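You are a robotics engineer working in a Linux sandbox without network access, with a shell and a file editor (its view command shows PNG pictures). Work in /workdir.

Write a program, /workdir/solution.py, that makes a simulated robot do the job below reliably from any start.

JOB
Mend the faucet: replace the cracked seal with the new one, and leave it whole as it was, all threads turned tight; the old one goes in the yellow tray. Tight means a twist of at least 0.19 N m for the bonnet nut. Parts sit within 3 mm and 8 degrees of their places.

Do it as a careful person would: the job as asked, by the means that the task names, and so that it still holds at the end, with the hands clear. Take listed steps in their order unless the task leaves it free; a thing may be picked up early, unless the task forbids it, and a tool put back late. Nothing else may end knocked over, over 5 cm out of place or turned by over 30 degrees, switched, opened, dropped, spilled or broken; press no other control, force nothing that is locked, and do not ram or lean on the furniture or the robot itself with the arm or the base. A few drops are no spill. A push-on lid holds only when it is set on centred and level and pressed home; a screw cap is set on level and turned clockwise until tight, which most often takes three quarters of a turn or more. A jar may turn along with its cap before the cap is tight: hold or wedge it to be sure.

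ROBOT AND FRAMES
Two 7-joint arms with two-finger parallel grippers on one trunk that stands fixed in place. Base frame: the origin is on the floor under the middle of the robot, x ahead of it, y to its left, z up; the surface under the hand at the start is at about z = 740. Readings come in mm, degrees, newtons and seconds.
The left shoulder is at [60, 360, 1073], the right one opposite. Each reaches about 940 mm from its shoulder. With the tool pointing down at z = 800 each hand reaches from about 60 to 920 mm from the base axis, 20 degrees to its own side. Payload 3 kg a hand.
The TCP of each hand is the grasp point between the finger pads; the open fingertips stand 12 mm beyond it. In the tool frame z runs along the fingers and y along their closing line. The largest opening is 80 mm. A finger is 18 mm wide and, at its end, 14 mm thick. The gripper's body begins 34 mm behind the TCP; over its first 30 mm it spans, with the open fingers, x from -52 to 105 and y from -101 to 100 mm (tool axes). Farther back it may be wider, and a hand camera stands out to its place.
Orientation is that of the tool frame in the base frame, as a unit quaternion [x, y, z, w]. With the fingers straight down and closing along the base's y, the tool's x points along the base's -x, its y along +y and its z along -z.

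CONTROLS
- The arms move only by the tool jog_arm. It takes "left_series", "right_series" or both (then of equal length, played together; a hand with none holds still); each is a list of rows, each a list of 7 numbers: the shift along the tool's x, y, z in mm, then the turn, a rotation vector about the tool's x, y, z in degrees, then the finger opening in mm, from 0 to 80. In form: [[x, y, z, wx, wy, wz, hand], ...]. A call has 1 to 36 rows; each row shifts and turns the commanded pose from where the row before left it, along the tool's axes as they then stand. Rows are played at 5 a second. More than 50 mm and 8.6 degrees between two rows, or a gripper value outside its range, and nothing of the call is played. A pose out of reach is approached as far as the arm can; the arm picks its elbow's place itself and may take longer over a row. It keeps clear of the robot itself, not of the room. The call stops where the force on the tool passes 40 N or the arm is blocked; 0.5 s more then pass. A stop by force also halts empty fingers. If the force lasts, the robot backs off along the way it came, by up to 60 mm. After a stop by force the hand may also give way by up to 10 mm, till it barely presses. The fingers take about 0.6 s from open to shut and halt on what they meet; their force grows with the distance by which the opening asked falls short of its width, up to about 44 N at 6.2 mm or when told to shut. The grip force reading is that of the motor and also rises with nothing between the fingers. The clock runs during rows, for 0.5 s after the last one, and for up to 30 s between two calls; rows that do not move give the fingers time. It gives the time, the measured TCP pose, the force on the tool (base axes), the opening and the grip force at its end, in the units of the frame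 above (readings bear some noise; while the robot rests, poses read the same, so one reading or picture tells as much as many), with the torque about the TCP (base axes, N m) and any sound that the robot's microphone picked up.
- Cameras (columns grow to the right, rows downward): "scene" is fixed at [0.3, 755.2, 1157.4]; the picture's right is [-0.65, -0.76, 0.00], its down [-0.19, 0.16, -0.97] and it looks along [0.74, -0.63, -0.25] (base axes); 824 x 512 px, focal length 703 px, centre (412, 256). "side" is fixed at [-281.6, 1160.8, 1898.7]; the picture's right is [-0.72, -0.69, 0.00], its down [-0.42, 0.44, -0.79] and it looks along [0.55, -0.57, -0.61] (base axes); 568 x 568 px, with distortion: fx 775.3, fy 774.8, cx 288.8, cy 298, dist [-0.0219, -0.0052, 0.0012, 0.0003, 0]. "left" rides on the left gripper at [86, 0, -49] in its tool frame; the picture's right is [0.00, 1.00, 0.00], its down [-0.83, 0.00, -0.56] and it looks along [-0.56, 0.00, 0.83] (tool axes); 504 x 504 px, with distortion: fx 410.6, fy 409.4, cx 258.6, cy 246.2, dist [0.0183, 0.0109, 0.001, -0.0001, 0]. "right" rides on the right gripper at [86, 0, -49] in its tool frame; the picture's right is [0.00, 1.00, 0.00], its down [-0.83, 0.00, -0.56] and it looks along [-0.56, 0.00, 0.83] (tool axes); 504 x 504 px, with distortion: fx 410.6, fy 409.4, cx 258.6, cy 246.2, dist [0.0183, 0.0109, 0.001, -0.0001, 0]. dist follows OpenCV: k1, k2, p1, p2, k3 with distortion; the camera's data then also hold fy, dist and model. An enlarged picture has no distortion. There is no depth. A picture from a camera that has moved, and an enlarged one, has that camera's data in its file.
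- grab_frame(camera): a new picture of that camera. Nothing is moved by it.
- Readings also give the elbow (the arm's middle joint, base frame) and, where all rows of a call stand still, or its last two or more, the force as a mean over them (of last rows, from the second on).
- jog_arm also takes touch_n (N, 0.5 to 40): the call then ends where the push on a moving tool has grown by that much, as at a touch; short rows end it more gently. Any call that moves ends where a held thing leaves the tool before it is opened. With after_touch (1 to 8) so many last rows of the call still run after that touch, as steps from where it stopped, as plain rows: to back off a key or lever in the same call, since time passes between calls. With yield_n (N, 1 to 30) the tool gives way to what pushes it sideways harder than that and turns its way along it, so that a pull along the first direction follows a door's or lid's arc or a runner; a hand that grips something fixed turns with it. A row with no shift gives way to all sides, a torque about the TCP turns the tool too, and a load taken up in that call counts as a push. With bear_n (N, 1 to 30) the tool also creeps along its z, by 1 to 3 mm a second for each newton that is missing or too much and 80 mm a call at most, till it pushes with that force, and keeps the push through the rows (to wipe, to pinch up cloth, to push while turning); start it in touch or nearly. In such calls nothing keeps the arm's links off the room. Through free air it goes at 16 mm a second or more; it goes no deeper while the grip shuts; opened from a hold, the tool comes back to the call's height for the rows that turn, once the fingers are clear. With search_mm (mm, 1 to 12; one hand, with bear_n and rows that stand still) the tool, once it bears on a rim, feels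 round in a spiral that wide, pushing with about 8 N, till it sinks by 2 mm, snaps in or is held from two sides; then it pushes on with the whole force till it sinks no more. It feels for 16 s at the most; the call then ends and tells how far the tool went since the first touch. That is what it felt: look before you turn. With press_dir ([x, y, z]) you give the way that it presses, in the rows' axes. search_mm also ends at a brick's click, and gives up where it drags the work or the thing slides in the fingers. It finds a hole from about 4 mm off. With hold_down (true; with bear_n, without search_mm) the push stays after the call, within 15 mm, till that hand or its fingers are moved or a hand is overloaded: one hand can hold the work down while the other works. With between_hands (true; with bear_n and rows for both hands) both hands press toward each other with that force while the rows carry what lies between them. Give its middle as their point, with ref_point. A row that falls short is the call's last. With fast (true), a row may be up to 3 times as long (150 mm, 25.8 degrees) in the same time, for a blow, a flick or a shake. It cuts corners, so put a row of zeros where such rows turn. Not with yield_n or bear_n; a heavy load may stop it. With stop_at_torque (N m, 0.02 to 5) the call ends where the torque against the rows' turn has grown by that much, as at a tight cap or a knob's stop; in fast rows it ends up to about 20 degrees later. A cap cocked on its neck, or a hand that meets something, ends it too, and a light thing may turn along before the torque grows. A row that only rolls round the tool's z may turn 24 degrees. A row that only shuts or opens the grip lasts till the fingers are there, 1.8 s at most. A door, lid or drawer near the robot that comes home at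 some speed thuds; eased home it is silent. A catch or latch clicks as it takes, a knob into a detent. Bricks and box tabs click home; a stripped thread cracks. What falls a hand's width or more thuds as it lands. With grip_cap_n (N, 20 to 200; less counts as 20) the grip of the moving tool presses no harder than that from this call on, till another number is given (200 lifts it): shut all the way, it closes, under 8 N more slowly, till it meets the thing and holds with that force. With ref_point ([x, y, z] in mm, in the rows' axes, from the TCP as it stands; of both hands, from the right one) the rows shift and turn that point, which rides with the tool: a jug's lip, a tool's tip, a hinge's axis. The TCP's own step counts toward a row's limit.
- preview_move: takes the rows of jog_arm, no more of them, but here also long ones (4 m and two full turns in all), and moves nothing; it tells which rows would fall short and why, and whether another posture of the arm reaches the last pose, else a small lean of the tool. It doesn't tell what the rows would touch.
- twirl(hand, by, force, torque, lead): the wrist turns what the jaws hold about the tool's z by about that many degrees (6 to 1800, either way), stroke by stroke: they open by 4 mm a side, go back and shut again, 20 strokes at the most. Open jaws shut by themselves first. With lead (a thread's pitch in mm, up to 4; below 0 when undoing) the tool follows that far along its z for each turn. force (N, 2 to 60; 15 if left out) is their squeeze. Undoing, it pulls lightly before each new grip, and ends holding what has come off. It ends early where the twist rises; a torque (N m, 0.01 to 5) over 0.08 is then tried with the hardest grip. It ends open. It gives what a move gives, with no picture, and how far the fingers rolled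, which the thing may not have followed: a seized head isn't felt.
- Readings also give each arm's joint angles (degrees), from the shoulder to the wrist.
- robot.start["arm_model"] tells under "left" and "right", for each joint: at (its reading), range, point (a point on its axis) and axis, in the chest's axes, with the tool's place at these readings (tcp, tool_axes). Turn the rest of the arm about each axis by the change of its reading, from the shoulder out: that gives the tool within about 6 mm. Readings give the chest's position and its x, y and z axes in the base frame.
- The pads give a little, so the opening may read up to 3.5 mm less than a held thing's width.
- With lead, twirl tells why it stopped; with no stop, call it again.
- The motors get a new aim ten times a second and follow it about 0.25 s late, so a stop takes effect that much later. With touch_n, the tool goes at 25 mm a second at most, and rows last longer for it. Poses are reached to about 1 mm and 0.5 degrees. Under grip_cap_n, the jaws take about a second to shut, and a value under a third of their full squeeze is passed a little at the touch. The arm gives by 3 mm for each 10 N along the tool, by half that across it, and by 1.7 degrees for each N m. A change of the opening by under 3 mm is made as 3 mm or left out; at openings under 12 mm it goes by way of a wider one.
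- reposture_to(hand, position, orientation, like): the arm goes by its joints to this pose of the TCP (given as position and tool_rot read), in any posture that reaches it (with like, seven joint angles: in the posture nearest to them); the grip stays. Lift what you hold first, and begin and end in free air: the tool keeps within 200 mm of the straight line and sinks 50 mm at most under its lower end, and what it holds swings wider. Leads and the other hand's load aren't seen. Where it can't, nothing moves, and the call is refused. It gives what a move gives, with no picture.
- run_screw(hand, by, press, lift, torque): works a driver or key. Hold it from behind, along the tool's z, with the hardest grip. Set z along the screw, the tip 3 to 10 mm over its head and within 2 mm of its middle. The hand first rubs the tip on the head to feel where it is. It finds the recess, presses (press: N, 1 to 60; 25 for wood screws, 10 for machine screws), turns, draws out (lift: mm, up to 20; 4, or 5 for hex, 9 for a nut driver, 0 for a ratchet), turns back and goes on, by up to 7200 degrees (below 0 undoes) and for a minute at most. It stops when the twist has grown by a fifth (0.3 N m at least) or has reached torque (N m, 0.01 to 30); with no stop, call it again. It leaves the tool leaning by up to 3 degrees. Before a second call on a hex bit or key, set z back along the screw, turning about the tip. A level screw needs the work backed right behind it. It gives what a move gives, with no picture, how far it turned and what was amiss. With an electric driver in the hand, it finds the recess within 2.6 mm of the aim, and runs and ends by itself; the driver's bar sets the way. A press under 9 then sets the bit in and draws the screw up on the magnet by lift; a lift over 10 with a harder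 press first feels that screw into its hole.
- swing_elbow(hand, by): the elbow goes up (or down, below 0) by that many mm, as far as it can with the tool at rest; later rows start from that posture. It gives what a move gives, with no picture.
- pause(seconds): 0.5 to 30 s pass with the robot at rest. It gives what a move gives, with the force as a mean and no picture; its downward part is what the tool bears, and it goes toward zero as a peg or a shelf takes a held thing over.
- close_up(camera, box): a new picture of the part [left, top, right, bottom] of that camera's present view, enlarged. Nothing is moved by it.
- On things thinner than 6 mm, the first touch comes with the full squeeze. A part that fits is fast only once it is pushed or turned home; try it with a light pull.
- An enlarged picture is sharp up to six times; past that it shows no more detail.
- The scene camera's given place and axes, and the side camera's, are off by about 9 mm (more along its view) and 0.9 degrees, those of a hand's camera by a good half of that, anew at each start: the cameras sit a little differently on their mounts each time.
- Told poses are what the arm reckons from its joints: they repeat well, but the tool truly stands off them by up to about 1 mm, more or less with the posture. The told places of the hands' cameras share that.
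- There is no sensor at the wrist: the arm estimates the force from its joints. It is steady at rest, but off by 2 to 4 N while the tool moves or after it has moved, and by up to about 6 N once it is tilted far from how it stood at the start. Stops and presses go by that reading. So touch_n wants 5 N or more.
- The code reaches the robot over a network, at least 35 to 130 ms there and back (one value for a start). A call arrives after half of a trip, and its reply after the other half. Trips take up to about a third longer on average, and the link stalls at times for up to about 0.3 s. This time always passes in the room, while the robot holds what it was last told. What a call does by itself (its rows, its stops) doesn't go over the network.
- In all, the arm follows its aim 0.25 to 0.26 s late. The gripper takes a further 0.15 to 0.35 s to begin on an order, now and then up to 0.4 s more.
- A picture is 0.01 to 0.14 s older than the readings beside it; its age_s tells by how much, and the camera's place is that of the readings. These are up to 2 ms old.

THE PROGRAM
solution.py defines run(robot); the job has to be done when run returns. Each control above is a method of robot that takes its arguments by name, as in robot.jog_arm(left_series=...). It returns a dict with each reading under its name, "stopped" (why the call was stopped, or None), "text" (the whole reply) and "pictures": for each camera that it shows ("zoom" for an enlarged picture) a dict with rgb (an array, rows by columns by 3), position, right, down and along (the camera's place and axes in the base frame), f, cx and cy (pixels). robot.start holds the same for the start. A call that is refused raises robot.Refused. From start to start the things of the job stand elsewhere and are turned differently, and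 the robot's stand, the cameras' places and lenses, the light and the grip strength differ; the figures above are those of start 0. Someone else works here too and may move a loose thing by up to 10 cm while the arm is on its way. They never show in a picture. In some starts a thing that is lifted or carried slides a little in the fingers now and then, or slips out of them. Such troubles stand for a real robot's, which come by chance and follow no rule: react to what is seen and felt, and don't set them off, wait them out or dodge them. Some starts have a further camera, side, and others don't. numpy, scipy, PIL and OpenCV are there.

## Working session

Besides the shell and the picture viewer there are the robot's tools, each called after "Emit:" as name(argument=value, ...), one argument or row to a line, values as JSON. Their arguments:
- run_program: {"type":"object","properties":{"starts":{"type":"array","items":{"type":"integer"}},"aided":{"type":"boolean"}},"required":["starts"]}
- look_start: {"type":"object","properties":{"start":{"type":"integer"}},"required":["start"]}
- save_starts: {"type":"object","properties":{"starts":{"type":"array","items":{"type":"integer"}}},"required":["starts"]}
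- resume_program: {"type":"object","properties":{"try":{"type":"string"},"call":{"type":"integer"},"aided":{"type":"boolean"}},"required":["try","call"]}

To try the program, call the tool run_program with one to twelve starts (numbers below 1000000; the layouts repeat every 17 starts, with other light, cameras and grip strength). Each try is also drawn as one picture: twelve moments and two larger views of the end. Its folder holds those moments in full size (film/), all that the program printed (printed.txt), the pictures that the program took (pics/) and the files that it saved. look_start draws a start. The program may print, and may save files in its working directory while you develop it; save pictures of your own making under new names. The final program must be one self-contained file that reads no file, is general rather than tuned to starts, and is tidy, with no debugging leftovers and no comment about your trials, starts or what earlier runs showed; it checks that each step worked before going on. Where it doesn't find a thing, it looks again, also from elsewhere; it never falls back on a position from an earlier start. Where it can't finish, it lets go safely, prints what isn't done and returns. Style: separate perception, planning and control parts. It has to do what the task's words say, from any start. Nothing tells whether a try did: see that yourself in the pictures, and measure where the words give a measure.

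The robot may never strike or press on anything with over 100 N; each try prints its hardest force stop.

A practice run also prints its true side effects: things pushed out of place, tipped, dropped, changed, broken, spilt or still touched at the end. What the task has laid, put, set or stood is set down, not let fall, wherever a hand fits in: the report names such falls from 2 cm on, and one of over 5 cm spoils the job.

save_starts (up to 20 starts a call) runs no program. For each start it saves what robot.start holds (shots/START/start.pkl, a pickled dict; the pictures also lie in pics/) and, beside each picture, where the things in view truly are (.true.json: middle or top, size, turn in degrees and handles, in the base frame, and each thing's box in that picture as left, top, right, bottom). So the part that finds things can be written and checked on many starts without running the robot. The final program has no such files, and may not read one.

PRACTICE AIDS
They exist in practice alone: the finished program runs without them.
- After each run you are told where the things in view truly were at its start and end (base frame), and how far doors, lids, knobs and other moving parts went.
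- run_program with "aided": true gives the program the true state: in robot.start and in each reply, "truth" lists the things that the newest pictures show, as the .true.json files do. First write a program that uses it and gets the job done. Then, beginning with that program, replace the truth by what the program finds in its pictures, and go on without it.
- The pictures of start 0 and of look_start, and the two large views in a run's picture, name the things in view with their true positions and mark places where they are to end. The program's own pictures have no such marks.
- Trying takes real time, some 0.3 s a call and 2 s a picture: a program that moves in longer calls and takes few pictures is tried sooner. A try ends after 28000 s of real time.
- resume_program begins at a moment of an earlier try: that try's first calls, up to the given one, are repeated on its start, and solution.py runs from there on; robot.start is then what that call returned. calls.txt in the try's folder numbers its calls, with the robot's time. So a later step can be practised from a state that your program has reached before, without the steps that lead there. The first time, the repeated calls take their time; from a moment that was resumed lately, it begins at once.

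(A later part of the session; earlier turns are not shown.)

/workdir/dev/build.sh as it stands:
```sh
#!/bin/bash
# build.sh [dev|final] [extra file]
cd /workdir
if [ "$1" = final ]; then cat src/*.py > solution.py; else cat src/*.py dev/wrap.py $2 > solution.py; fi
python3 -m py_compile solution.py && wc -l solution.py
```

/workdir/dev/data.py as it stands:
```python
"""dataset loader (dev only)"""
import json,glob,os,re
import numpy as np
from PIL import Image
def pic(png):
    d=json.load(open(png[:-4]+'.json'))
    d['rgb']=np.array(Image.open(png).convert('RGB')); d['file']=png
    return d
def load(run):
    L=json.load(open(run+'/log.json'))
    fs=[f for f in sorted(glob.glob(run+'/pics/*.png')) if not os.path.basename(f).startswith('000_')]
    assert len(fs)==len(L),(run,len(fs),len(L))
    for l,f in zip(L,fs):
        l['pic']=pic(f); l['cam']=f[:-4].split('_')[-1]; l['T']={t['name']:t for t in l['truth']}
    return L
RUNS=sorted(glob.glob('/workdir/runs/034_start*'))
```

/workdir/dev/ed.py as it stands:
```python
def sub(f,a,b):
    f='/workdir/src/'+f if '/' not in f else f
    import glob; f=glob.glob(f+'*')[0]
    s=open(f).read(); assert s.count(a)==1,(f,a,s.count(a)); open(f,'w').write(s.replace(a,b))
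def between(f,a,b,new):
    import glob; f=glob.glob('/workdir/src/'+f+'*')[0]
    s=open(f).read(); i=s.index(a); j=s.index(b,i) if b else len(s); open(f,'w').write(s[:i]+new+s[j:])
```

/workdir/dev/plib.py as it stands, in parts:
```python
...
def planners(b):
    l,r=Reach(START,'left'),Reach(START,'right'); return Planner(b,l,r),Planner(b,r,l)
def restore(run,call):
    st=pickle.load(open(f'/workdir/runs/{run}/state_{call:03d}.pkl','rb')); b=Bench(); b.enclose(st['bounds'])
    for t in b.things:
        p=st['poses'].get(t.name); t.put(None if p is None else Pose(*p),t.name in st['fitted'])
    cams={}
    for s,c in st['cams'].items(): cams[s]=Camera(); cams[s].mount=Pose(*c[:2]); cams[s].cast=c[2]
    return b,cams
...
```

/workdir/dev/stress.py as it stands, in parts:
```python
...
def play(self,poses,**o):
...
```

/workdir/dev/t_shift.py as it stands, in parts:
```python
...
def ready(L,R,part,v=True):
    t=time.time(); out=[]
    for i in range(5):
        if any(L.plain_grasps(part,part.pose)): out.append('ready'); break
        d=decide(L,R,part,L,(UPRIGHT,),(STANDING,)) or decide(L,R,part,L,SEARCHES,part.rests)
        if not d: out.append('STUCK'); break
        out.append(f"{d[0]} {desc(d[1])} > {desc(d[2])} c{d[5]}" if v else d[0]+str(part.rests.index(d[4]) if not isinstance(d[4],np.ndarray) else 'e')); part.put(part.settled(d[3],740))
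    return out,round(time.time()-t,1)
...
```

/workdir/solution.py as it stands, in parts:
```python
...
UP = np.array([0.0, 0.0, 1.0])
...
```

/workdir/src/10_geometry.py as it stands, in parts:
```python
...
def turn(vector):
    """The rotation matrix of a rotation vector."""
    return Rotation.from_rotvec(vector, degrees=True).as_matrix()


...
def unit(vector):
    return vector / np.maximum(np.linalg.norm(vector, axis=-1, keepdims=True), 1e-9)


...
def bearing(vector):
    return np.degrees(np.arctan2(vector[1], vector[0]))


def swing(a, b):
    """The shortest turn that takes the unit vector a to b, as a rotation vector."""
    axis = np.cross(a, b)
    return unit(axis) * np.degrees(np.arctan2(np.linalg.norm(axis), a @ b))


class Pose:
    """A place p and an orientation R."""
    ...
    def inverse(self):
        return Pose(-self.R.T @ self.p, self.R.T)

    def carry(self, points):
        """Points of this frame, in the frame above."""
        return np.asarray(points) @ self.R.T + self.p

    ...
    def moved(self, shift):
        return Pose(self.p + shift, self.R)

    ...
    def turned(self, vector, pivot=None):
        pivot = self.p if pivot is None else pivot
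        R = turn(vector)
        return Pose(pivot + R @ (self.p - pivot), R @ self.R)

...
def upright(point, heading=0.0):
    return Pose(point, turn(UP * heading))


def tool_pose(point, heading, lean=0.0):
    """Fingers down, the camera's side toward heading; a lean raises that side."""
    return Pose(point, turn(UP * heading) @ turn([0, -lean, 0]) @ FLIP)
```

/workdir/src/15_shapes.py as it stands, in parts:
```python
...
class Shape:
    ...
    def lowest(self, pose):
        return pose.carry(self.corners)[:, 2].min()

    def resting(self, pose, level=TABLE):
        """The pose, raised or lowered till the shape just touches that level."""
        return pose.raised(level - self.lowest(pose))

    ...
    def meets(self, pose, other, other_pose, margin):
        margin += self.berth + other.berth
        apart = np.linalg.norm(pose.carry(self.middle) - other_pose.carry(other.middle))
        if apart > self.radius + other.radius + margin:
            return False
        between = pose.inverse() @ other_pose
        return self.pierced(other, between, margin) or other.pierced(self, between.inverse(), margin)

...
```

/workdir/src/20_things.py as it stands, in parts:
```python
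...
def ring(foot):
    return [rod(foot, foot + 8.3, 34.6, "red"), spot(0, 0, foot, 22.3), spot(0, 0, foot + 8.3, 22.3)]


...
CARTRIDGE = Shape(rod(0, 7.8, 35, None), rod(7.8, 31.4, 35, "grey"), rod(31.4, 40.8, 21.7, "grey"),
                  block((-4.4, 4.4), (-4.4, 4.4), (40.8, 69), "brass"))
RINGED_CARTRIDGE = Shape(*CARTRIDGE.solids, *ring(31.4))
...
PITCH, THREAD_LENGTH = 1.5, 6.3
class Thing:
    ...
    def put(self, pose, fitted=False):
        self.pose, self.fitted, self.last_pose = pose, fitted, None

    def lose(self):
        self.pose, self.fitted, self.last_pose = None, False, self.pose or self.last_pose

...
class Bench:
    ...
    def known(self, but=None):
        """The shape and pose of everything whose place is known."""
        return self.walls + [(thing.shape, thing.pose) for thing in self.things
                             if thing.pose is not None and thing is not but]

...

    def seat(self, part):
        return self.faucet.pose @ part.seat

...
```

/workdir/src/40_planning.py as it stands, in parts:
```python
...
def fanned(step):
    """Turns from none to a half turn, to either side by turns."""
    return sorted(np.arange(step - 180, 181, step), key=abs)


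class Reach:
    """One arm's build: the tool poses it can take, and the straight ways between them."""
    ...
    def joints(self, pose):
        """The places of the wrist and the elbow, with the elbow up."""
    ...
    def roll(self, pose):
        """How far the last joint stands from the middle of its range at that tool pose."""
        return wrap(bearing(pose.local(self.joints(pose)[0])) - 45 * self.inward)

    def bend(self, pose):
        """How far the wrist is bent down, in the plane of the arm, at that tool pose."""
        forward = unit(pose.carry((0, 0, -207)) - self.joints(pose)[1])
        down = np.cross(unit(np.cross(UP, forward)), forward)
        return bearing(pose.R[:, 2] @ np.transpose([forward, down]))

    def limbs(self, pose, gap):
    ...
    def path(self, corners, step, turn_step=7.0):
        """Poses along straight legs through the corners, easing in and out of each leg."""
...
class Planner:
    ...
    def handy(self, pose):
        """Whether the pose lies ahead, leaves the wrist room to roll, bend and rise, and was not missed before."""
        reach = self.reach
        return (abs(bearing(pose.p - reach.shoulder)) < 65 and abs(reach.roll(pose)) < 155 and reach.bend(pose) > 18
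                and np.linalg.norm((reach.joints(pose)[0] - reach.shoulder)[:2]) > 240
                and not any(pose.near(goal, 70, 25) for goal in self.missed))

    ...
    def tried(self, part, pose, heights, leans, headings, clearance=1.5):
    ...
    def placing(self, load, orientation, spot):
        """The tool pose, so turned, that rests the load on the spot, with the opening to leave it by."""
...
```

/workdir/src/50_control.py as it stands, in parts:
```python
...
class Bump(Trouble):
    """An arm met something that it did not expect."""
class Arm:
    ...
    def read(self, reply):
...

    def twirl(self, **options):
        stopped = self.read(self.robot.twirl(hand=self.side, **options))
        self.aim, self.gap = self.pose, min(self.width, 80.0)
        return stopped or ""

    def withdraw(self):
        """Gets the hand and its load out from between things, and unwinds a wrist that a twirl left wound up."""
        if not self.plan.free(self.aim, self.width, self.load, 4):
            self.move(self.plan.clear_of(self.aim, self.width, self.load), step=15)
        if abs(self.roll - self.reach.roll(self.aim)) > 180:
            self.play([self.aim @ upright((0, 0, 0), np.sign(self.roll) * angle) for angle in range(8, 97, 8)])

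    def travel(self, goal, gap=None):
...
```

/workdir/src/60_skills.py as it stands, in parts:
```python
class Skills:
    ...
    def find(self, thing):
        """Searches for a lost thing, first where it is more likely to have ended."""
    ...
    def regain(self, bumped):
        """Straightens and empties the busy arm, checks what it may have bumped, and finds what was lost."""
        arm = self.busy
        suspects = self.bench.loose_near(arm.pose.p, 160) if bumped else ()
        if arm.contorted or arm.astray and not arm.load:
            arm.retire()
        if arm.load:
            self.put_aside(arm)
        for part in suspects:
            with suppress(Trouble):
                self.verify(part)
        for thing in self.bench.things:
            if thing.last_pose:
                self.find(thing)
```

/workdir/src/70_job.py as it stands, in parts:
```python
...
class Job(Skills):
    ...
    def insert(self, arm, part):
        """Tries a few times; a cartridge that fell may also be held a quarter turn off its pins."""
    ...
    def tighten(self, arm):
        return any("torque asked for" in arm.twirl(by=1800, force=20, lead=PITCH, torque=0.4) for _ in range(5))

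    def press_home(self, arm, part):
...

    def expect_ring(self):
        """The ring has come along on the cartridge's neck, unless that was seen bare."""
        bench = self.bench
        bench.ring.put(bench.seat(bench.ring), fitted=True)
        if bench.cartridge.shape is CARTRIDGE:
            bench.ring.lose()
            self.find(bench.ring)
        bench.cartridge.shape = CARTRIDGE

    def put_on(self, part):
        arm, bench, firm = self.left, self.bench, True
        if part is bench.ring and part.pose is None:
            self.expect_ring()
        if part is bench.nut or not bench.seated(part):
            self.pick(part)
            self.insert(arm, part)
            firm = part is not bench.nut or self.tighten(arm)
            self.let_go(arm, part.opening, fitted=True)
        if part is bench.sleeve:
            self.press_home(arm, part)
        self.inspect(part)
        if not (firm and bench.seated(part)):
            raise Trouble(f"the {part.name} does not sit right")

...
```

View /workdir/runs/061_start14/film.png

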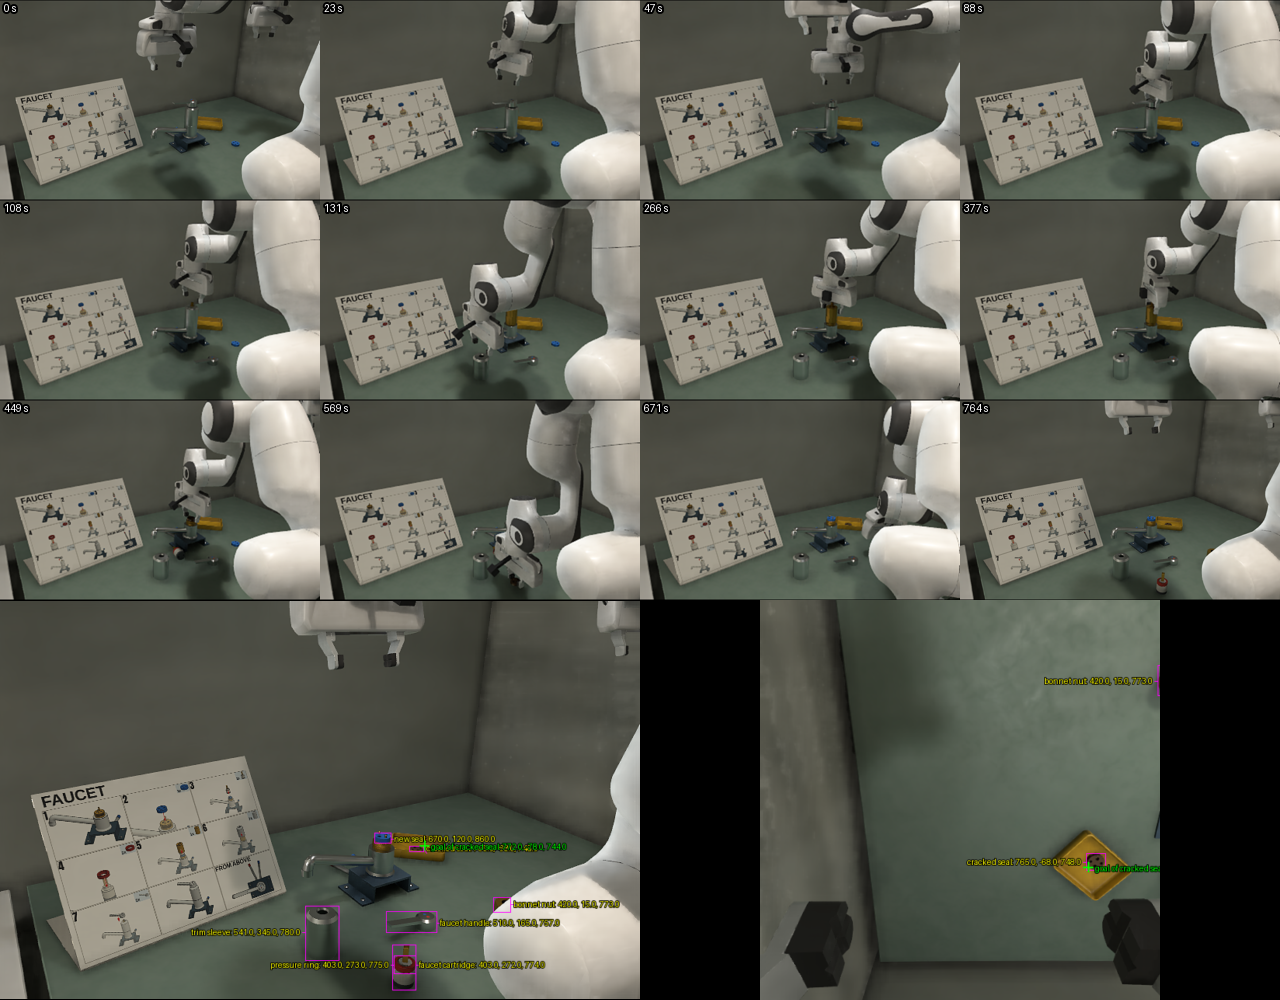

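```bash
cd /workdir; cat dev/plib.py | head -50; cat > dev/t_twist.py <<'EOF'
import sys,glob,json,pickle; sys.path.insert(0,'/workdir/dev')
import numpy as np
exec(''.join(open(f).read() for f in sorted(glob.glob('/workdir/src/*.py'))))
rows=[]
for d in sorted(glob.glob('/workdir/runs/0[56]*')):
    st=sorted(glob.glob(d+'/state*'))
    if not st or not glob.glob(d+'/arm.json'): continue
    start=pickle.load(open(st[0],'rb'))['start']; R={s:Reach(start,s) for s in ('left','right')}
    seen=set()
    for r in json.load(open(d+'/arm.json')):
        for s in R:
            P=Pose(r[s+'_position'],Rotation.from_quat(r[s+'_tool_rot']).as_matrix())
            key=(s,*np.round(P.p/20),*np.round(P.R[:,2]*5))
            if key in seen or P.R[2,2]<-0.9 or P.p[2]>900: continue
            seen.add(key)
            w,e=R[s].joints(P); f=unit(P.carry((0,0,-207))-e); side=unit(np.cross(UP,f)); down=np.cross(side,f); z=P.R[:,2]
            j=r[s+'_joint angles']
            rows.append((d[-11:],r['call'],s[0],round(np.degrees(np.arccos(-z[2]))),round(R[s].bend(P)),round(bearing((z@down,z@side*R[s].inward))),round(np.degrees(np.arccos(z@f))),round(np.linalg.norm((w-R[s].shoulder)[:2])),[round(j[i]) for i in (2,4,5)],round(r[s+'_elbow'][2]-e[2])))
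last=None
for r in rows:
    if last and last[0]==r[0] and r[1]-last[1]<6 and abs(last[5]-r[5])<10: continue
    last=r; print(*r)
EOF
python3 dev/t_twist.py | awk '$4>=33' | cut -c1-80 | head -90
```

```text
import sys; sys.path.insert(0,'/workdir/dev')
from data import *
import pickle,time
for f in sorted(glob.glob('/workdir/src/[1-4]*.py')): exec(compile(open(f).read(),f,'exec'))
np.set_printoptions(precision=1, suppress=True, linewidth=200)
START=pickle.load(open('/workdir/shots/0/start.pkl','rb'))
def planners(b):
    l,r=Reach(START,'left'),Reach(START,'right'); return Planner(b,l,r),Planner(b,r,l)
def restore(run,call):
    st=pickle.load(open(f'/workdir/runs/{run}/state_{call:03d}.pkl','rb')); b=Bench(); b.enclose(st['bounds'])
    for t in b.things:
        p=st['poses'].get(t.name); t.put(None if p is None else Pose(*p),t.name in st['fitted'])
    cams={}
    for s,c in st['cams'].items(): cams[s]=Camera(); cams[s].mount=Pose(*c[:2]); cams[s].cast=c[2]
    return b,cams
def desc(g): return f"{g.p} h{bearing(turn(-swing(-UP,g.R[:,2]))@g.R[:,0]):.0f} l{np.linalg.norm(swing(-UP,g.R[:,2]))*np.sign(g.R[2,0]):.0f}"
def why(P,pose,gap,load=None,but=None,margin=1.5):
    b=P.bench; limbs=P.reach.limbs(pose,gap)
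    if limbs is None: return '. '
    if not P.handy(pose): return ', '
    limbs+=[(load[0].shape, pose @ load[1])] if load else []
    for n,(s,p) in zip('ffhwap',limbs):
        for t in b.things:
            if t.pose is not None and t is not but and s.meets(p,t.shape,t.pose,margin): return n+t.name[0].upper()
        for o in b.walls:
            if s.meets(p,*o,margin): return n+'W'
        for o in P.other_arm:
            if s.meets(p,*o,margin): return n+'A'
    return 'ok'
/054_start5 265 r 35 45 45 55 507 [7, 55, 38] -1
/054_start5 272 r 35 43 46 53 511 [8, 56, 36] -2
/054_start5 274 r 42 95 18 95 615 [27, 0, 82] -13
/054_start5 281 r 55 119 16 118 689 [37, -12, 112] -21
/057_start8 44 l 35 10 65 22 473 [5, -57, -20] -30
/057_start8 171 l 35 78 -18 78 507 [1, -21, 64] -1
/057_start8 178 l 35 73 -19 74 486 [0, -22, 60] 0
/057_start8 180 l 56 -4 94 46 409 [68, 13, -19] -178
/057_start8 186 l 56 -2 92 49 386 [68, 10, -18] -182
058_start11 115 l 40 38 -25 41 672 [12, -52, 26] -7
058_start11 123 l 40 29 -32 34 650 [4, -58, 17] -5
059_start13 235 r 40 26 1 26 644 [26, -64, 13] -24
059_start13 416 l 34 12 -73 35 295 [126, 1, -23] -91
059_start13 422 l 34 15 -69 36 276 [124, 6, -20] -86
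/059_start2 281 l 58 119 -2 119 686 [2, -4, 113] -3
/059_start2 284 r 60 105 49 100 680 [29, 21, 87] -12
/059_start2 290 r 60 99 50 96 662 [30, 22, 80] -15
/059_start2 299 r 33 63 -35 67 573 [-11, -33, 50] -3
/059_start3 106 l 40 47 -38 53 680 [4, -51, 39] -4
/059_start3 114 l 40 39 -42 48 662 [-1, -55, 32] -4
/059_start3 178 l 35 29 -52 41 503 [13, -82, 34] -5
/059_start3 185 l 35 27 -52 39 518 [12, -83, 32] -5
/059_start3 187 l 56 11 81 52 482 [29, -115, -33] -133
/059_start3 193 l 56 14 80 53 465 [35, -123, -31] -143
060_start11 114 l 40 38 -26 41 672 [14, -54, 26] -7
060_start11 122 l 40 29 -33 34 650 [5, -60, 18] -7
060_start11 548 l 59 -33 -136 42 373 [44, -154, 51] -17
060_start11 556 l 61 -39 -140 47 333 [46, -158, 55] -16
060_start12 277 l 61 86 -49 88 559 [-8, -46, 77] -2
060_start12 283 l 61 90 -47 90 577 [-6, -44, 80] -2
060_start12 286 l 35 54 40 61 493 [-4, 53, 49] -2
060_start12 293 l 35 51 41 58 491 [-3, 56, 46] -1
060_start12 295 l 56 -30 -155 32 426 [-66, 164, 34] -202
060_start12 301 l 55 -31 -153 34 390 [-67, 163, 37] -262
060_start12 324 l 35 108 -14 107 712 [-8, -6, 99] -2
060_start12 331 l 35 100 -14 99 688 [-8, -7, 89] -3
060_start12 353 l 59 -30 136 39 411 [66, -164, 26] -275
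060_start12 359 l 59 -32 134 42 377 [64, -163, 27] -315
/060_start3 132 l 40 46 -38 53 678 [7, -54, 39] -4
/060_start3 140 l 40 39 -42 48 663 [2, -58, 33] -4
/060_start3 205 l 35 71 -5 71 363 [-10, -2, 54] -1
/060_start3 212 l 35 66 -5 66 338 [-10, -3, 49] -1
/060_start3 214 l 55 -27 133 37 360 [12, 153, 35] -2
/060_start3 220 l 55 -27 130 39 328 [10, 151, 37] -1
/060_start3 324 l 35 1 88 27 338 [29, -26, -33] -52
/060_start3 360 l 35 2 87 28 335 [-150, -27, -32] -53
/060_start4 342 l 52 73 -35 76 401 [15, -48, 69] -3
/060_start4 349 l 52 69 -37 73 379 [12, -51, 65] -3
/060_start4 351 l 39 36 54 50 295 [63, -17, 8] -100
/060_start4 357 l 39 40 51 53 291 [66, -18, 14] -100
061_start11 128 l 40 38 -25 41 673 [11, -51, 25] -7
061_start14 253 l 69 1 90 69 259 [46, -145, -10] -307
061_start14 274 l 70 -15 97 67 250 [49, -152, -5] -330
/061_start3 132 l 40 44 -39 51 680 [7, -57, 38] -5
/061_start3 140 l 40 39 -43 48 661 [4, -60, 34] -4
```

```bash
cd /workdir/dev; python3 - <<'EOF'
from ed import *
sub('50_','''    def twirl(self, **options):
        stopped = self.read(self.robot.twirl(hand=self.side, **options))
        self.aim, self.gap = self.pose, min(self.width, 80.0)
        return stopped or ""
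''','''    def unwind(self):
        self.play([self.aim @ upright((0, 0, 0), np.sign(self.roll) * angle) for angle in range(8, 97, 8)])

    def twirl(self, **options):
        """Turns what is between the fingers; returns why it ended. The wrist needs room for the first stroke."""
        if abs(self.roll) > 130:
            self.unwind()
        stopped = self.read(self.robot.twirl(hand=self.side, **options)) or ""
        self.aim, self.gap = self.pose, min(self.width, 80.0)
        if "passed its limit" in stopped or "blocked" in stopped:
            raise Bump(f"the {self.side} arm met something while it turned")
        return stopped
''')
sub('50_','''        if abs(self.roll - self.reach.roll(self.aim)) > 180:
            self.play([self.aim @ upright((0, 0, 0), np.sign(self.roll) * angle) for angle in range(8, 97, 8)])
''','''        if abs(self.roll - self.reach.roll(self.aim)) > 180 and not self.contorted:
            self.unwind()
''')
sub('70_','''        return any("torque asked for" in arm.twirl(by=1800, force=20, lead=PITCH, torque=0.4) for _ in range(5))
''','''        with suppress(Bump):
            return any("torque asked for" in arm.twirl(by=1800, force=20, lead=PITCH, torque=0.4) for _ in range(5))
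        return False
''')
sub('40_','''    def bend(self, pose):
        """How far the wrist is bent down, in the plane of the arm, at that tool pose."""
        forward = unit(pose.carry((0, 0, -207)) - self.joints(pose)[1])
        down = np.cross(unit(np.cross(UP, forward)), forward)
        return bearing(pose.R[:, 2] @ np.transpose([forward, down]))
''','''    def relaxed(self, pose):
        """Whether the wrist is bent well down at that tool pose, with the forearm twisted little."""
        forward = unit(pose.carry((0, 0, -207)) - self.joints(pose)[1])
        aside = unit(np.cross(UP, forward))
        along, down, across = pose.R[:, 2] @ np.transpose([forward, np.cross(aside, forward), aside])
        return bearing((along, down)) > 18 and abs(bearing((down, across))) < 54
''')
sub('40_','''abs(reach.roll(pose)) < 155 and reach.bend(pose) > 18''','''abs(reach.roll(pose)) < 155 and reach.relaxed(pose)''')
sub('70_','''    def expect_ring(self):
        """The ring has come along on the cartridge's neck, unless that was seen bare."""
        bench = self.bench
        bench.ring.put(bench.seat(bench.ring), fitted=True)
        if bench.cartridge.shape is CARTRIDGE:
            bench.ring.lose()
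            self.find(bench.ring)
        bench.cartridge.shape = CARTRIDGE

''','')
sub('70_','''        if part is bench.ring and part.pose is None:
            self.expect_ring()
''','''        if part is bench.ring and bench.cartridge.shape is RINGED_CARTRIDGE:
            bench.part_ring(bench.seat(part), fitted=True)
''')
sub('20_','''    def seat(self, part):
''','''    def part_ring(self, pose, fitted=False):
        """From now on the ring counts by itself, no longer as riding on the cartridge's neck."""
        self.ring.put(pose, fitted)
        self.cartridge.shape, self.cartridge.shapes = CARTRIDGE, [CARTRIDGE]

    def lost(self):
        """The things that have to be found again; the ring is one when the cartridge is first seen without it."""
        for thing in self.things:
            if thing is self.ring and self.cartridge.shape is CARTRIDGE and len(self.cartridge.shapes) > 1:
                self.part_ring(self.cartridge.pose)
                thing.lose()
            if thing.last_pose:
                yield thing

    def seat(self, part):
''')
sub('60_','''        for thing in self.bench.things:
            if thing.last_pose:
                self.find(thing)
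''','''        for thing in self.bench.lost():
            self.find(thing)
''')
EOF
cd ..; sed -i 's/R\[s\].bend(P)/bearing((z@f,z@down))/' dev/t_twist.py; cat dev/t_why.py | head -40; cat dev/t_shift.py; cat dev/resume.sh
```

```text
from plib import *
def lying(part,mid,h):
    p=Pose(R=turn(LYING)).turned(UP*h); return part.shape.resting(p.moved(np.array([*mid,0])-p.carry(part.shape.middle)))
def table(P,part,leans,heads,height=None):
    for l in leans:
        o=[]
        for h in heads:
            g=tool_pose(part.pose.carry(UP*(height or part.grips[0])),h,l); g=g.raised(max(TABLE+1.4-FINGER.lowest(g),0))
            w=next((w for w in (why(P,backed(g,k),part.width+11,but=part) for k in (0,20,45)) if w!='ok'),'ok'); o.append(w)
        print('%4d'%l,' '.join(o))
if __name__=='__main__':
    b,_=restore('060_start7',96); L,R=planners(b); s=b.old_seal; s.put(upright((882,-54,740),72))
    print({t.name:t.pose.p for t in b.things if t.pose})
    H=range(-180,180,15); print('    ',' '.join('%2d'%((h//10)%36) for h in H))
    table(R,s,(20,26,32,38,45,52,-20,-26,-32),H)
    print(sorted(glob.glob('/workdir/runs/060_start4/state*')))
from t_why import *
def decide(L,R,part,taker,searches,rests):
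    for search,rest,(n,P) in product(searches,rests,(('L',L),('R',R))):
        for g,gap in P.grasps(part,part.pose,*search):
            pl=P.parking((part,g.inverse()@part.pose),g.heading,taker,rest)
            if pl: return n,g,pl[0],pl[0]@g.inverse()@part.pose,rest,search[2]
def ready(L,R,part,v=True):
    t=time.time(); out=[]
    for i in range(5):
        if any(L.plain_grasps(part,part.pose)): out.append('ready'); break
        d=decide(L,R,part,L,(UPRIGHT,),(STANDING,)) or decide(L,R,part,L,SEARCHES,part.rests)
        if not d: out.append('STUCK'); break
        out.append(f"{d[0]} {desc(d[1])} > {desc(d[2])} c{d[5]}" if v else d[0]+str(part.rests.index(d[4]) if not isinstance(d[4],np.ndarray) else 'e')); part.put(part.settled(d[3],740))
    return out,round(time.time()-t,1)
if __name__=='__main__':
    b,_=restore('060_start4',188); L,R=planners(b); print({t.name:t.pose.p[:2] for t in b.things if t.pose})
    c=b.cartridge
    for h in (-170,-84,6,96):
        c.put(lying(c,(560,220),h)); print(h,ready(L,R,c))
    c.put(lying(c,(560,220),96)); H=(96,-84); table(L,c,(0,20,-20),H)
    b,_=restore('060_start11',int(sorted(glob.glob('/workdir/runs/060_start11/state*'))[-4][-7:-4])); L,R=planners(b)
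    for h in (5,95,185,275):
        b.nut.put(lying(b.nut,(587,305),h)); print(h,ready(L,R,b.nut))
#!/bin/bash
# resume.sh run call [extra]
cd /workdir; python3 -c "
import base64; print('\nSTATE=pickle.loads(base64.b64decode(%r))'%base64.b64encode(open('runs/$1/state_%03d.pkl'%$2,'rb').read()))" > /tmp/state.py
dev/build.sh dev "/tmp/state.py $3"
```

```bash
cd /workdir/dev; python3 - <<'EOF'
from ed import *
sub('20_','''            if thing is self.ring and self.cartridge.shape is CARTRIDGE and len(self.cartridge.shapes) > 1:''','''            if thing is self.ring and self.cartridge.shape is CARTRIDGE and RINGED_CARTRIDGE in self.cartridge.shapes:''')
EOF
cat > t_ready.py <<'EOF'
from t_shift import *
rng=np.random.default_rng(int(sys.argv[1]))
runs=[('061_start14',225),('061_start11',165),('061_start3',None),('061_start8',None)]
for k in range(int(sys.argv[2])):
    run,c=runs[k%4]
    if c is None: c=int(sorted(glob.glob(f'/workdir/runs/{run}/state*'))[-6][-7:-4])
    b,_=restore(run,c); L,R=planners(b); F=b.faucet.pose.p
    part=[b.cartridge,b.nut,b.sleeve,b.handle,b.cartridge,b.nut,b.sleeve][k%7]
    rest=part.rests[1+rng.integers(len(part.rests)-1)]
    for _ in range(100):
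        mid=F[:2]+rng.uniform((-330,-330),(60,330)); p=Pose(R=turn(rest)).turned(UP*rng.uniform(0,360)); p=part.shape.resting(p.moved(np.array([*mid,0])-p.carry(part.shape.middle)))
        if not any(part.shape.meets(p,*o,0) for o in b.known(but=part)): break
    part.put(p); print(run[4:],part.name,np.round(rest),np.round(mid-F[:2]),ready(L,R,part,False),flush=True)
EOF
(timeout 550 python3 t_ready.py 1 28 > /tmp/r1.txt & timeout 550 python3 t_ready.py 2 28 > /tmp/r2.txt; wait); cat /tmp/r1.txt /tmp/r2.txt
```

```text
start14 cartridge [ 0 90  0] [-130.  297.] (['L0', 'ready'], 0.1)
start11 nut [180   0   0] [-208.  -51.] (['L1', 'L0', 'ready'], 8.8)
start3 sleeve [180   0   0] [ -23. -130.] (['L1', 'L0', 'ready'], 10.1)
start8 handle [180.  -0.   9.] [-173. -196.] (['Re', 'Le', 'Le', 'Le', 'Le'], 3.7)
start14 cartridge [ 0 90  0] [ -37. -145.] (['L1', 'L0', 'ready'], 1.4)
start11 nut [ 0 90  0] [ 52. 305.] (['STUCK'], 3.1)
start3 sleeve [ 0 90  0] [-222. -224.] (['L0', 'ready'], 0.8)
start8 cartridge [ 0 90  0] [-129. -254.] (['L0', 'ready'], 0.5)
start14 nut [180   0   0] [-315.   19.] (['L1', 'L0', 'ready'], 10.8)
start11 sleeve [ 0 90  0] [-80. 233.] (['L0', 'ready'], 0.1)
start3 handle [90.  5. -5.] [-229.  224.] (['STUCK'], 1.7)
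start8 cartridge [ 0 90  0] [-131.  167.] (['L1', 'L0', 'ready'], 1.1)
start14 nut [180   0   0] [-64. 189.] (['L2', 'L1', 'L0', 'ready'], 18.7)
start11 sleeve [180   0   0] [ -17. -204.] (['L1', 'L0', 'ready'], 7.9)
start3 cartridge [ 0 90  0] [  4. 238.] (['STUCK'], 1.1)
start8 nut [ 0 90  0] [-223. -325.] (['L0', 'ready'], 0.1)
start14 sleeve [ 0 90  0] [-49. 221.] (['L0', 'ready'], 0.1)
start11 handle [-90.   5.   5.] [-271.  -12.] (['Le', 'Le', 'Le', 'Le', 'Le'], 3.9)
start3 cartridge [ 0 90  0] [-67. 277.] (['L1', 'R0', 'ready'], 0.6)
start8 nut [ 0 90  0] [ -30. -190.] (['R0', 'ready'], 0.2)
start14 sleeve [ 0 90  0] [-206.  126.] (['L0', 'ready'], 0.1)
start11 cartridge [ 0 90  0] [-175. -326.] (['L0', 'ready'], 0.4)
start3 nut [ 0 90  0] [-166. -260.] (['L0', 'ready'], 0.2)
start8 sleeve [180   0   0] [-47. 102.] (['R1', 'R0', 'ready'], 5.3)
start14 handle [-90.   5.   5.] [-197.   29.] (['Le', 'Le', 'Le', 'Le', 'Le'], 3.7)
start11 cartridge [ 0 90  0] [-301. -160.] (['L0', 'ready'], 0.3)
start3 nut [ 0 90  0] [-280.  -82.] (['R0', 'ready'], 0.8)
start8 sleeve [180   0   0] [-155.  -87.] (['L1', 'L0', 'ready'], 10.3)
start14 cartridge [ 0 90  0] [-294.   66.] (['L0', 'ready'], 0.3)
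start11 nut [180   0   0] [-308. -149.] (['L1', 'L0', 'ready'], 11.5)
start3 sleeve [ 0 90  0] [-111. -231.] (['R0', 'ready'], 1.1)
start8 handle [180.  -0.   9.] [-195.    7.] (['Le', 'Le', 'Le', 'Le', 'Le'], 5.7)
start14 cartridge [ 0 90  0] [ -28. -120.] (['L1', 'L0', 'ready'], 1.9)
start11 nut [180   0   0] [-146.  128.] (['L1', 'L0', 'ready'], 8.0)
start3 sleeve [ 0 90  0] [-159.  259.] (['L1', 'L0', 'ready'], 1.0)
start8 cartridge [ 0 90  0] [-7. -1.] (['STUCK'], 1.2)
start14 nut [ 0 90  0] [-291. -305.] (['R0', 'ready'], 0.3)
start11 sleeve [180   0   0] [ 20. 221.] (['L1', 'L0', 'ready'], 5.7)
start3 handle [-90.   5.   5.] [-171. -201.] (['Le', 'Le', 'Le', 'Le', 'Le'], 4.2)
start8 cartridge [ 0 90  0] [-322.  220.] (['L0', 'ready'], 0.4)
start14 nut [ 0 90  0] [ 36. 165.] (['STUCK'], 5.0)
start11 sleeve [ 0 90  0] [-89.   4.] (['L1', 'L0', 'ready'], 0.6)
start3 cartridge [ 0 90  0] [-242.  125.] (['R0', 'ready'], 0.7)
start8 nut [ 0 90  0] [-215.  282.] (['L0', 'ready'], 0.1)
start14 sleeve [ 0 90  0] [-325. -134.] (['L0', 'ready'], 0.1)
start11 handle [-90.   5.   5.] [-287. -292.] (['Le', 'Le', 'Le', 'Le', 'Le'], 4.1)
start3 cartridge [ 0 90  0] [-156. -120.] (['L0', 'ready'], 0.4)
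start8 nut [180   0   0] [-178.  -88.] (['L1', 'L0', 'ready'], 9.4)
start14 sleeve [180   0   0] [-272. -191.] (['L1', 'L0', 'ready'], 7.4)
start11 cartridge [ 0 90  0] [-212.   75.] (['STUCK'], 0.9)
start3 nut [ 0 90  0] [ 25. 305.] (['L1', 'R0', 'ready'], 1.1)
start8 sleeve [180   0   0] [-258.  -29.] (['L1', 'L0', 'ready'], 6.4)
start14 handle [90.  5. -5.] [ 22. 242.] (['Le', 'Le', 'Le', 'Le', 'Le'], 2.5)
start11 cartridge [ 0 90  0] [-309.  315.] (['L1', 'L0', 'ready'], 0.9)
start3 nut [180   0   0] [-231.   80.] (['L1', 'L0', 'ready'], 10.0)
start8 sleeve [ 0 90  0] [-313.  253.] (['L0', 'ready'], 0.1)
```

```bash
cd /workdir; grep -hE ' id (handle|nut|sleeve|cartridge|new seal|cracked seal|ring) s0\.[4-9]' runs/0[45-6]*/printed.txt | awk '{n=$3; if($4!~/^s0/) n=n"_"$4; for(i=1;i<=NF;i++) if($i~/^t[0-9]/) t=substr($i,2); c=(t<8)?"up":(t<60)?"tilted":(t<120)?"side":"inv"; k[n" "c]++} END{for(x in k) print x,k[x]}' | sort; grep -HE ' id handle s0\.[3-9]' runs/0[45-6]*/printed.txt | cut -c6-110
```

```text
cartridge inv 15
cartridge up 9
cracked_seal inv 2
cracked_seal up 87
handle inv 2
handle up 19
new_seal up 127
nut inv 14
nut up 5
ring up 2
sleeve inv 13
sleeve up 12
048_start0/printed.txt:  314 id handle s0.40 (468.7 75.3 740.0) h144 t0.0 E(-1.6 0.3 0.9) 14s
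048_start0/printed.txt:  318 id handle s0.53 (468.7 75.3 739.6) h144 t0.1 E(-1.7 0.3 0.7) 22s
054_start5/printed.txt:  342 id handle s0.70 (439.8 159.0 739.9) h127 t0.0 E(0.0 0.8 0.9) 14s
054_start5/printed.txt:  346 id handle s0.68 (439.6 159.1 739.3) h127 t0.1 E(-0.0 0.9 0.3) 27s
057_start8/printed.txt:  219 id handle s0.49 (540.3 77.7 739.9) h104 t0.1 E(-0.3 0.7 0.9) 3s
057_start8/printed.txt:  223 id handle s0.60 (540.7 78.0 740.0) h104 t0.1 E(0.0 1.1 0.9) 7s
059_start12/printed.txt:  43 id handle s0.42 (461.7 110.2 767.8) h14 t172.4 E(0.5 0.8 2.2)
059_start12/printed.txt:  47 id handle s0.43 (462.4 110.1 765.8) h13 t173.3 E(1.4 1.0 0.9) 7s
059_start2/printed.txt:  263 id handle s0.33 (555.8 156.1 765.6) h62 t173.1 E(0.3 -0.8 0.9) 7s
059_start2/printed.txt:  303 id handle s0.44 (509.2 94.1 759.6) h65 t92.2 E(-0.6 -0.8 -0.1) tilt90
059_start2/printed.txt:  334 id handle s0.38 (509.5 97.9 762.4) h63 t90.0 E(0.7 1.0 0.1)
059_start2/printed.txt:  365 id handle s0.38 (509.0 94.9 760.7) h64 t92.8 E(-0.5 -0.7 0.0) tilt90
059_start2/printed.txt:  410 id handle s0.41 (510.0 93.2 759.8) h65 t91.9 E(0.4 -1.9 0.1)
059_start2/printed.txt:  455 id handle s0.38 (509.5 94.7 759.7) h65 t91.2 E(-0.0 -0.7 -0.2)
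060_start11/printed.txt:  51 id handle s0.49 (640.4 50.1 739.9) h-85 t0.1 E(0.3 1.1 0.9) 3s
060_start11/printed.txt:  55 id handle s0.69 (640.7 49.5 739.3) h-86 t0.1 E(0.5 0.5 0.3) 7s
060_start15/printed.txt:  51 id handle s0.77 (333.3 149.9 739.9) h127 t0.0 E(-0.3 -0.2 0.8) 8s
060_start16/printed.txt:  48 id handle s0.57 (519.6 69.7 739.9) h90 t0.1 E(0.7 0.8 0.9) 3s
060_start16/printed.txt:  52 id handle s0.67 (519.7 69.6 739.7) h90 t0.1 E(0.6 0.6 0.8) 7s
061_start13/printed.txt:  47 id handle s0.75 (462.6 125.4 740.0) h79 t0.0 E(-0.5 -0.2 0.9) 4s
061_start13/printed.txt:  51 id handle s0.73 (462.4 125.4 739.5) h79 t0.1 E(-0.5 -0.2 0.5) 8s
061_start15/printed.txt:  47 id handle s0.62 (586.0 88.8 740.0) h86 t0.0 E(0.7 -0.2 1.0) 4s
061_start15/printed.txt:  51 id handle s0.45 (585.4 89.2 739.7) h86 t0.1 E(0.0 0.2 0.7) 7s
061_start8/printed.txt:  47 id handle s0.46 (604.0 68.5 740.0) h69 t0.1 E(-1.0 1.2 0.9) 4s
061_start8/printed.txt:  51 id handle s0.54 (604.4 68.4 739.6) h69 t0.0 E(-0.7 1.1 0.6) 8s
```

```bash
cd /workdir/dev; cat > t_h.py <<'EOF'
from t_shift import *
b,_=restore('061_start14',225); L,R=planners(b); F=b.faucet.pose.p; part=b.handle
b.cartridge.put(None)
rest=part.rests[1]
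p=Pose(R=turn(rest)).turned(UP*-30); p=part.shape.resting(p.moved(np.array([520,120,0])-p.carry(part.shape.middle))); part.put(p)
print(p.R.round(2))
for height in (1,3,5,7):
  for lean in (0,10,20,27,35,45,-10,-20,-27,-35,-45):
    for g,gap in L.tried(part,p,[height],[lean],bearing(p.R[:,2])+fanned(180)):
        held=g.inverse()@p; up=held.R@UP
        if up[2]>0.05: continue
        out=[]
        for short in (0,10,20,30,40):
            u=turn(unit(swing(up,-UP))*short)@up
            ok=0
            for side in fanned(45):
                level=tool_pose((520,120,740),side); pl=L.placing((part,held),level.turned(swing(level.R@u,UP)).R,np.array([520,120,740.]))
                if pl: ok+=1; low=part.shape.lowest(pl[0]@held)-740
            out.append(f'{short}:{ok}'+(f'({low:.0f})' if ok else ''))
        print(height,lean,gap,up.round(2),out)
EOF
python3 t_h.py
```

```text
[[ 0.9  0.1 -0.5]
 [-0.5 -0.1 -0.9]
 [-0.1  1.   0. ]]
1 0 61 [-1. -0. -0.] ['0:0', '10:0', '20:0', '30:0', '40:0']
1 0 61 [ 1.  0. -0.] ['0:0', '10:0', '20:0', '30:0', '40:1(3)']
1 10 61 [-1.  -0.  -0.2] ['0:0', '10:0', '20:0', '30:0', '40:0']
1 20 61 [-0.9 -0.  -0.3] ['0:0', '10:0', '20:0', '30:0', '40:2(3)']
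1 27 61 [-0.9 -0.  -0.5] ['0:0', '10:0', '20:0', '30:0', '40:2(3)']
1 35 61 [-0.8 -0.  -0.6] ['0:0', '10:0', '20:0', '30:2(5)', '40:3(2)']
1 45 61 [-0.7 -0.  -0.7] ['0:0', '10:0', '20:2(8)', '30:3(5)', '40:6(1)']
1 -10 61 [ 1.   0.  -0.2] ['0:0', '10:0', '20:0', '30:1(5)', '40:2(3)']
3 0 61 [-1. -0. -0.] ['0:0', '10:0', '20:0', '30:0', '40:0']
3 0 61 [ 1.  0. -0.] ['0:0', '10:0', '20:0', '30:0', '40:1(1)']
3 10 61 [-1.  -0.  -0.2] ['0:0', '10:0', '20:0', '30:0', '40:0']
3 20 61 [-0.9 -0.  -0.3] ['0:0', '10:0', '20:0', '30:0', '40:2(1)']
3 27 61 [-0.9 -0.  -0.5] ['0:0', '10:0', '20:0', '30:0', '40:2(1)']
3 35 61 [-0.8 -0.  -0.6] ['0:0', '10:0', '20:0', '30:2(4)', '40:3(0)']
3 -10 61 [ 1.   0.  -0.2] ['0:0', '10:0', '20:0', '30:1(4)', '40:2(1)']
5 0 61 [-1. -0. -0.] ['0:0', '10:0', '20:0', '30:0', '40:0']
5 0 61 [ 1.  0. -0.] ['0:0', '10:0', '20:0', '30:0', '40:1(0)']
5 10 61 [-1.  -0.  -0.2] ['0:0', '10:0', '20:0', '30:0', '40:0']
5 20 61 [-0.9 -0.  -0.3] ['0:0', '10:0', '20:0', '30:0', '40:2(0)']
5 27 61 [-0.9 -0.  -0.5] ['0:0', '10:0', '20:0', '30:0', '40:2(0)']
5 -10 61 [ 1.   0.  -0.2] ['0:0', '10:0', '20:0', '30:1(2)', '40:2(0)']
7 0 61 [-1. -0. -0.] ['0:0', '10:0', '20:0', '30:0', '40:0']
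7 0 61 [ 1.  0. -0.] ['0:0', '10:0', '20:0', '30:0', '40:1(0)']
7 10 61 [-1.  -0.  -0.2] ['0:0', '10:0', '20:0', '30:0', '40:0']
7 20 61 [-0.9 -0.  -0.3] ['0:0', '10:0', '20:0', '30:0', '40:2(0)']
7 27 61 [-0.9 -0.  -0.5] ['0:0', '10:0', '20:0', '30:0', '40:2(0)']
7 -10 61 [ 1.   0.  -0.2] ['0:0', '10:0', '20:0', '30:1(0)', '40:2(0)']
```

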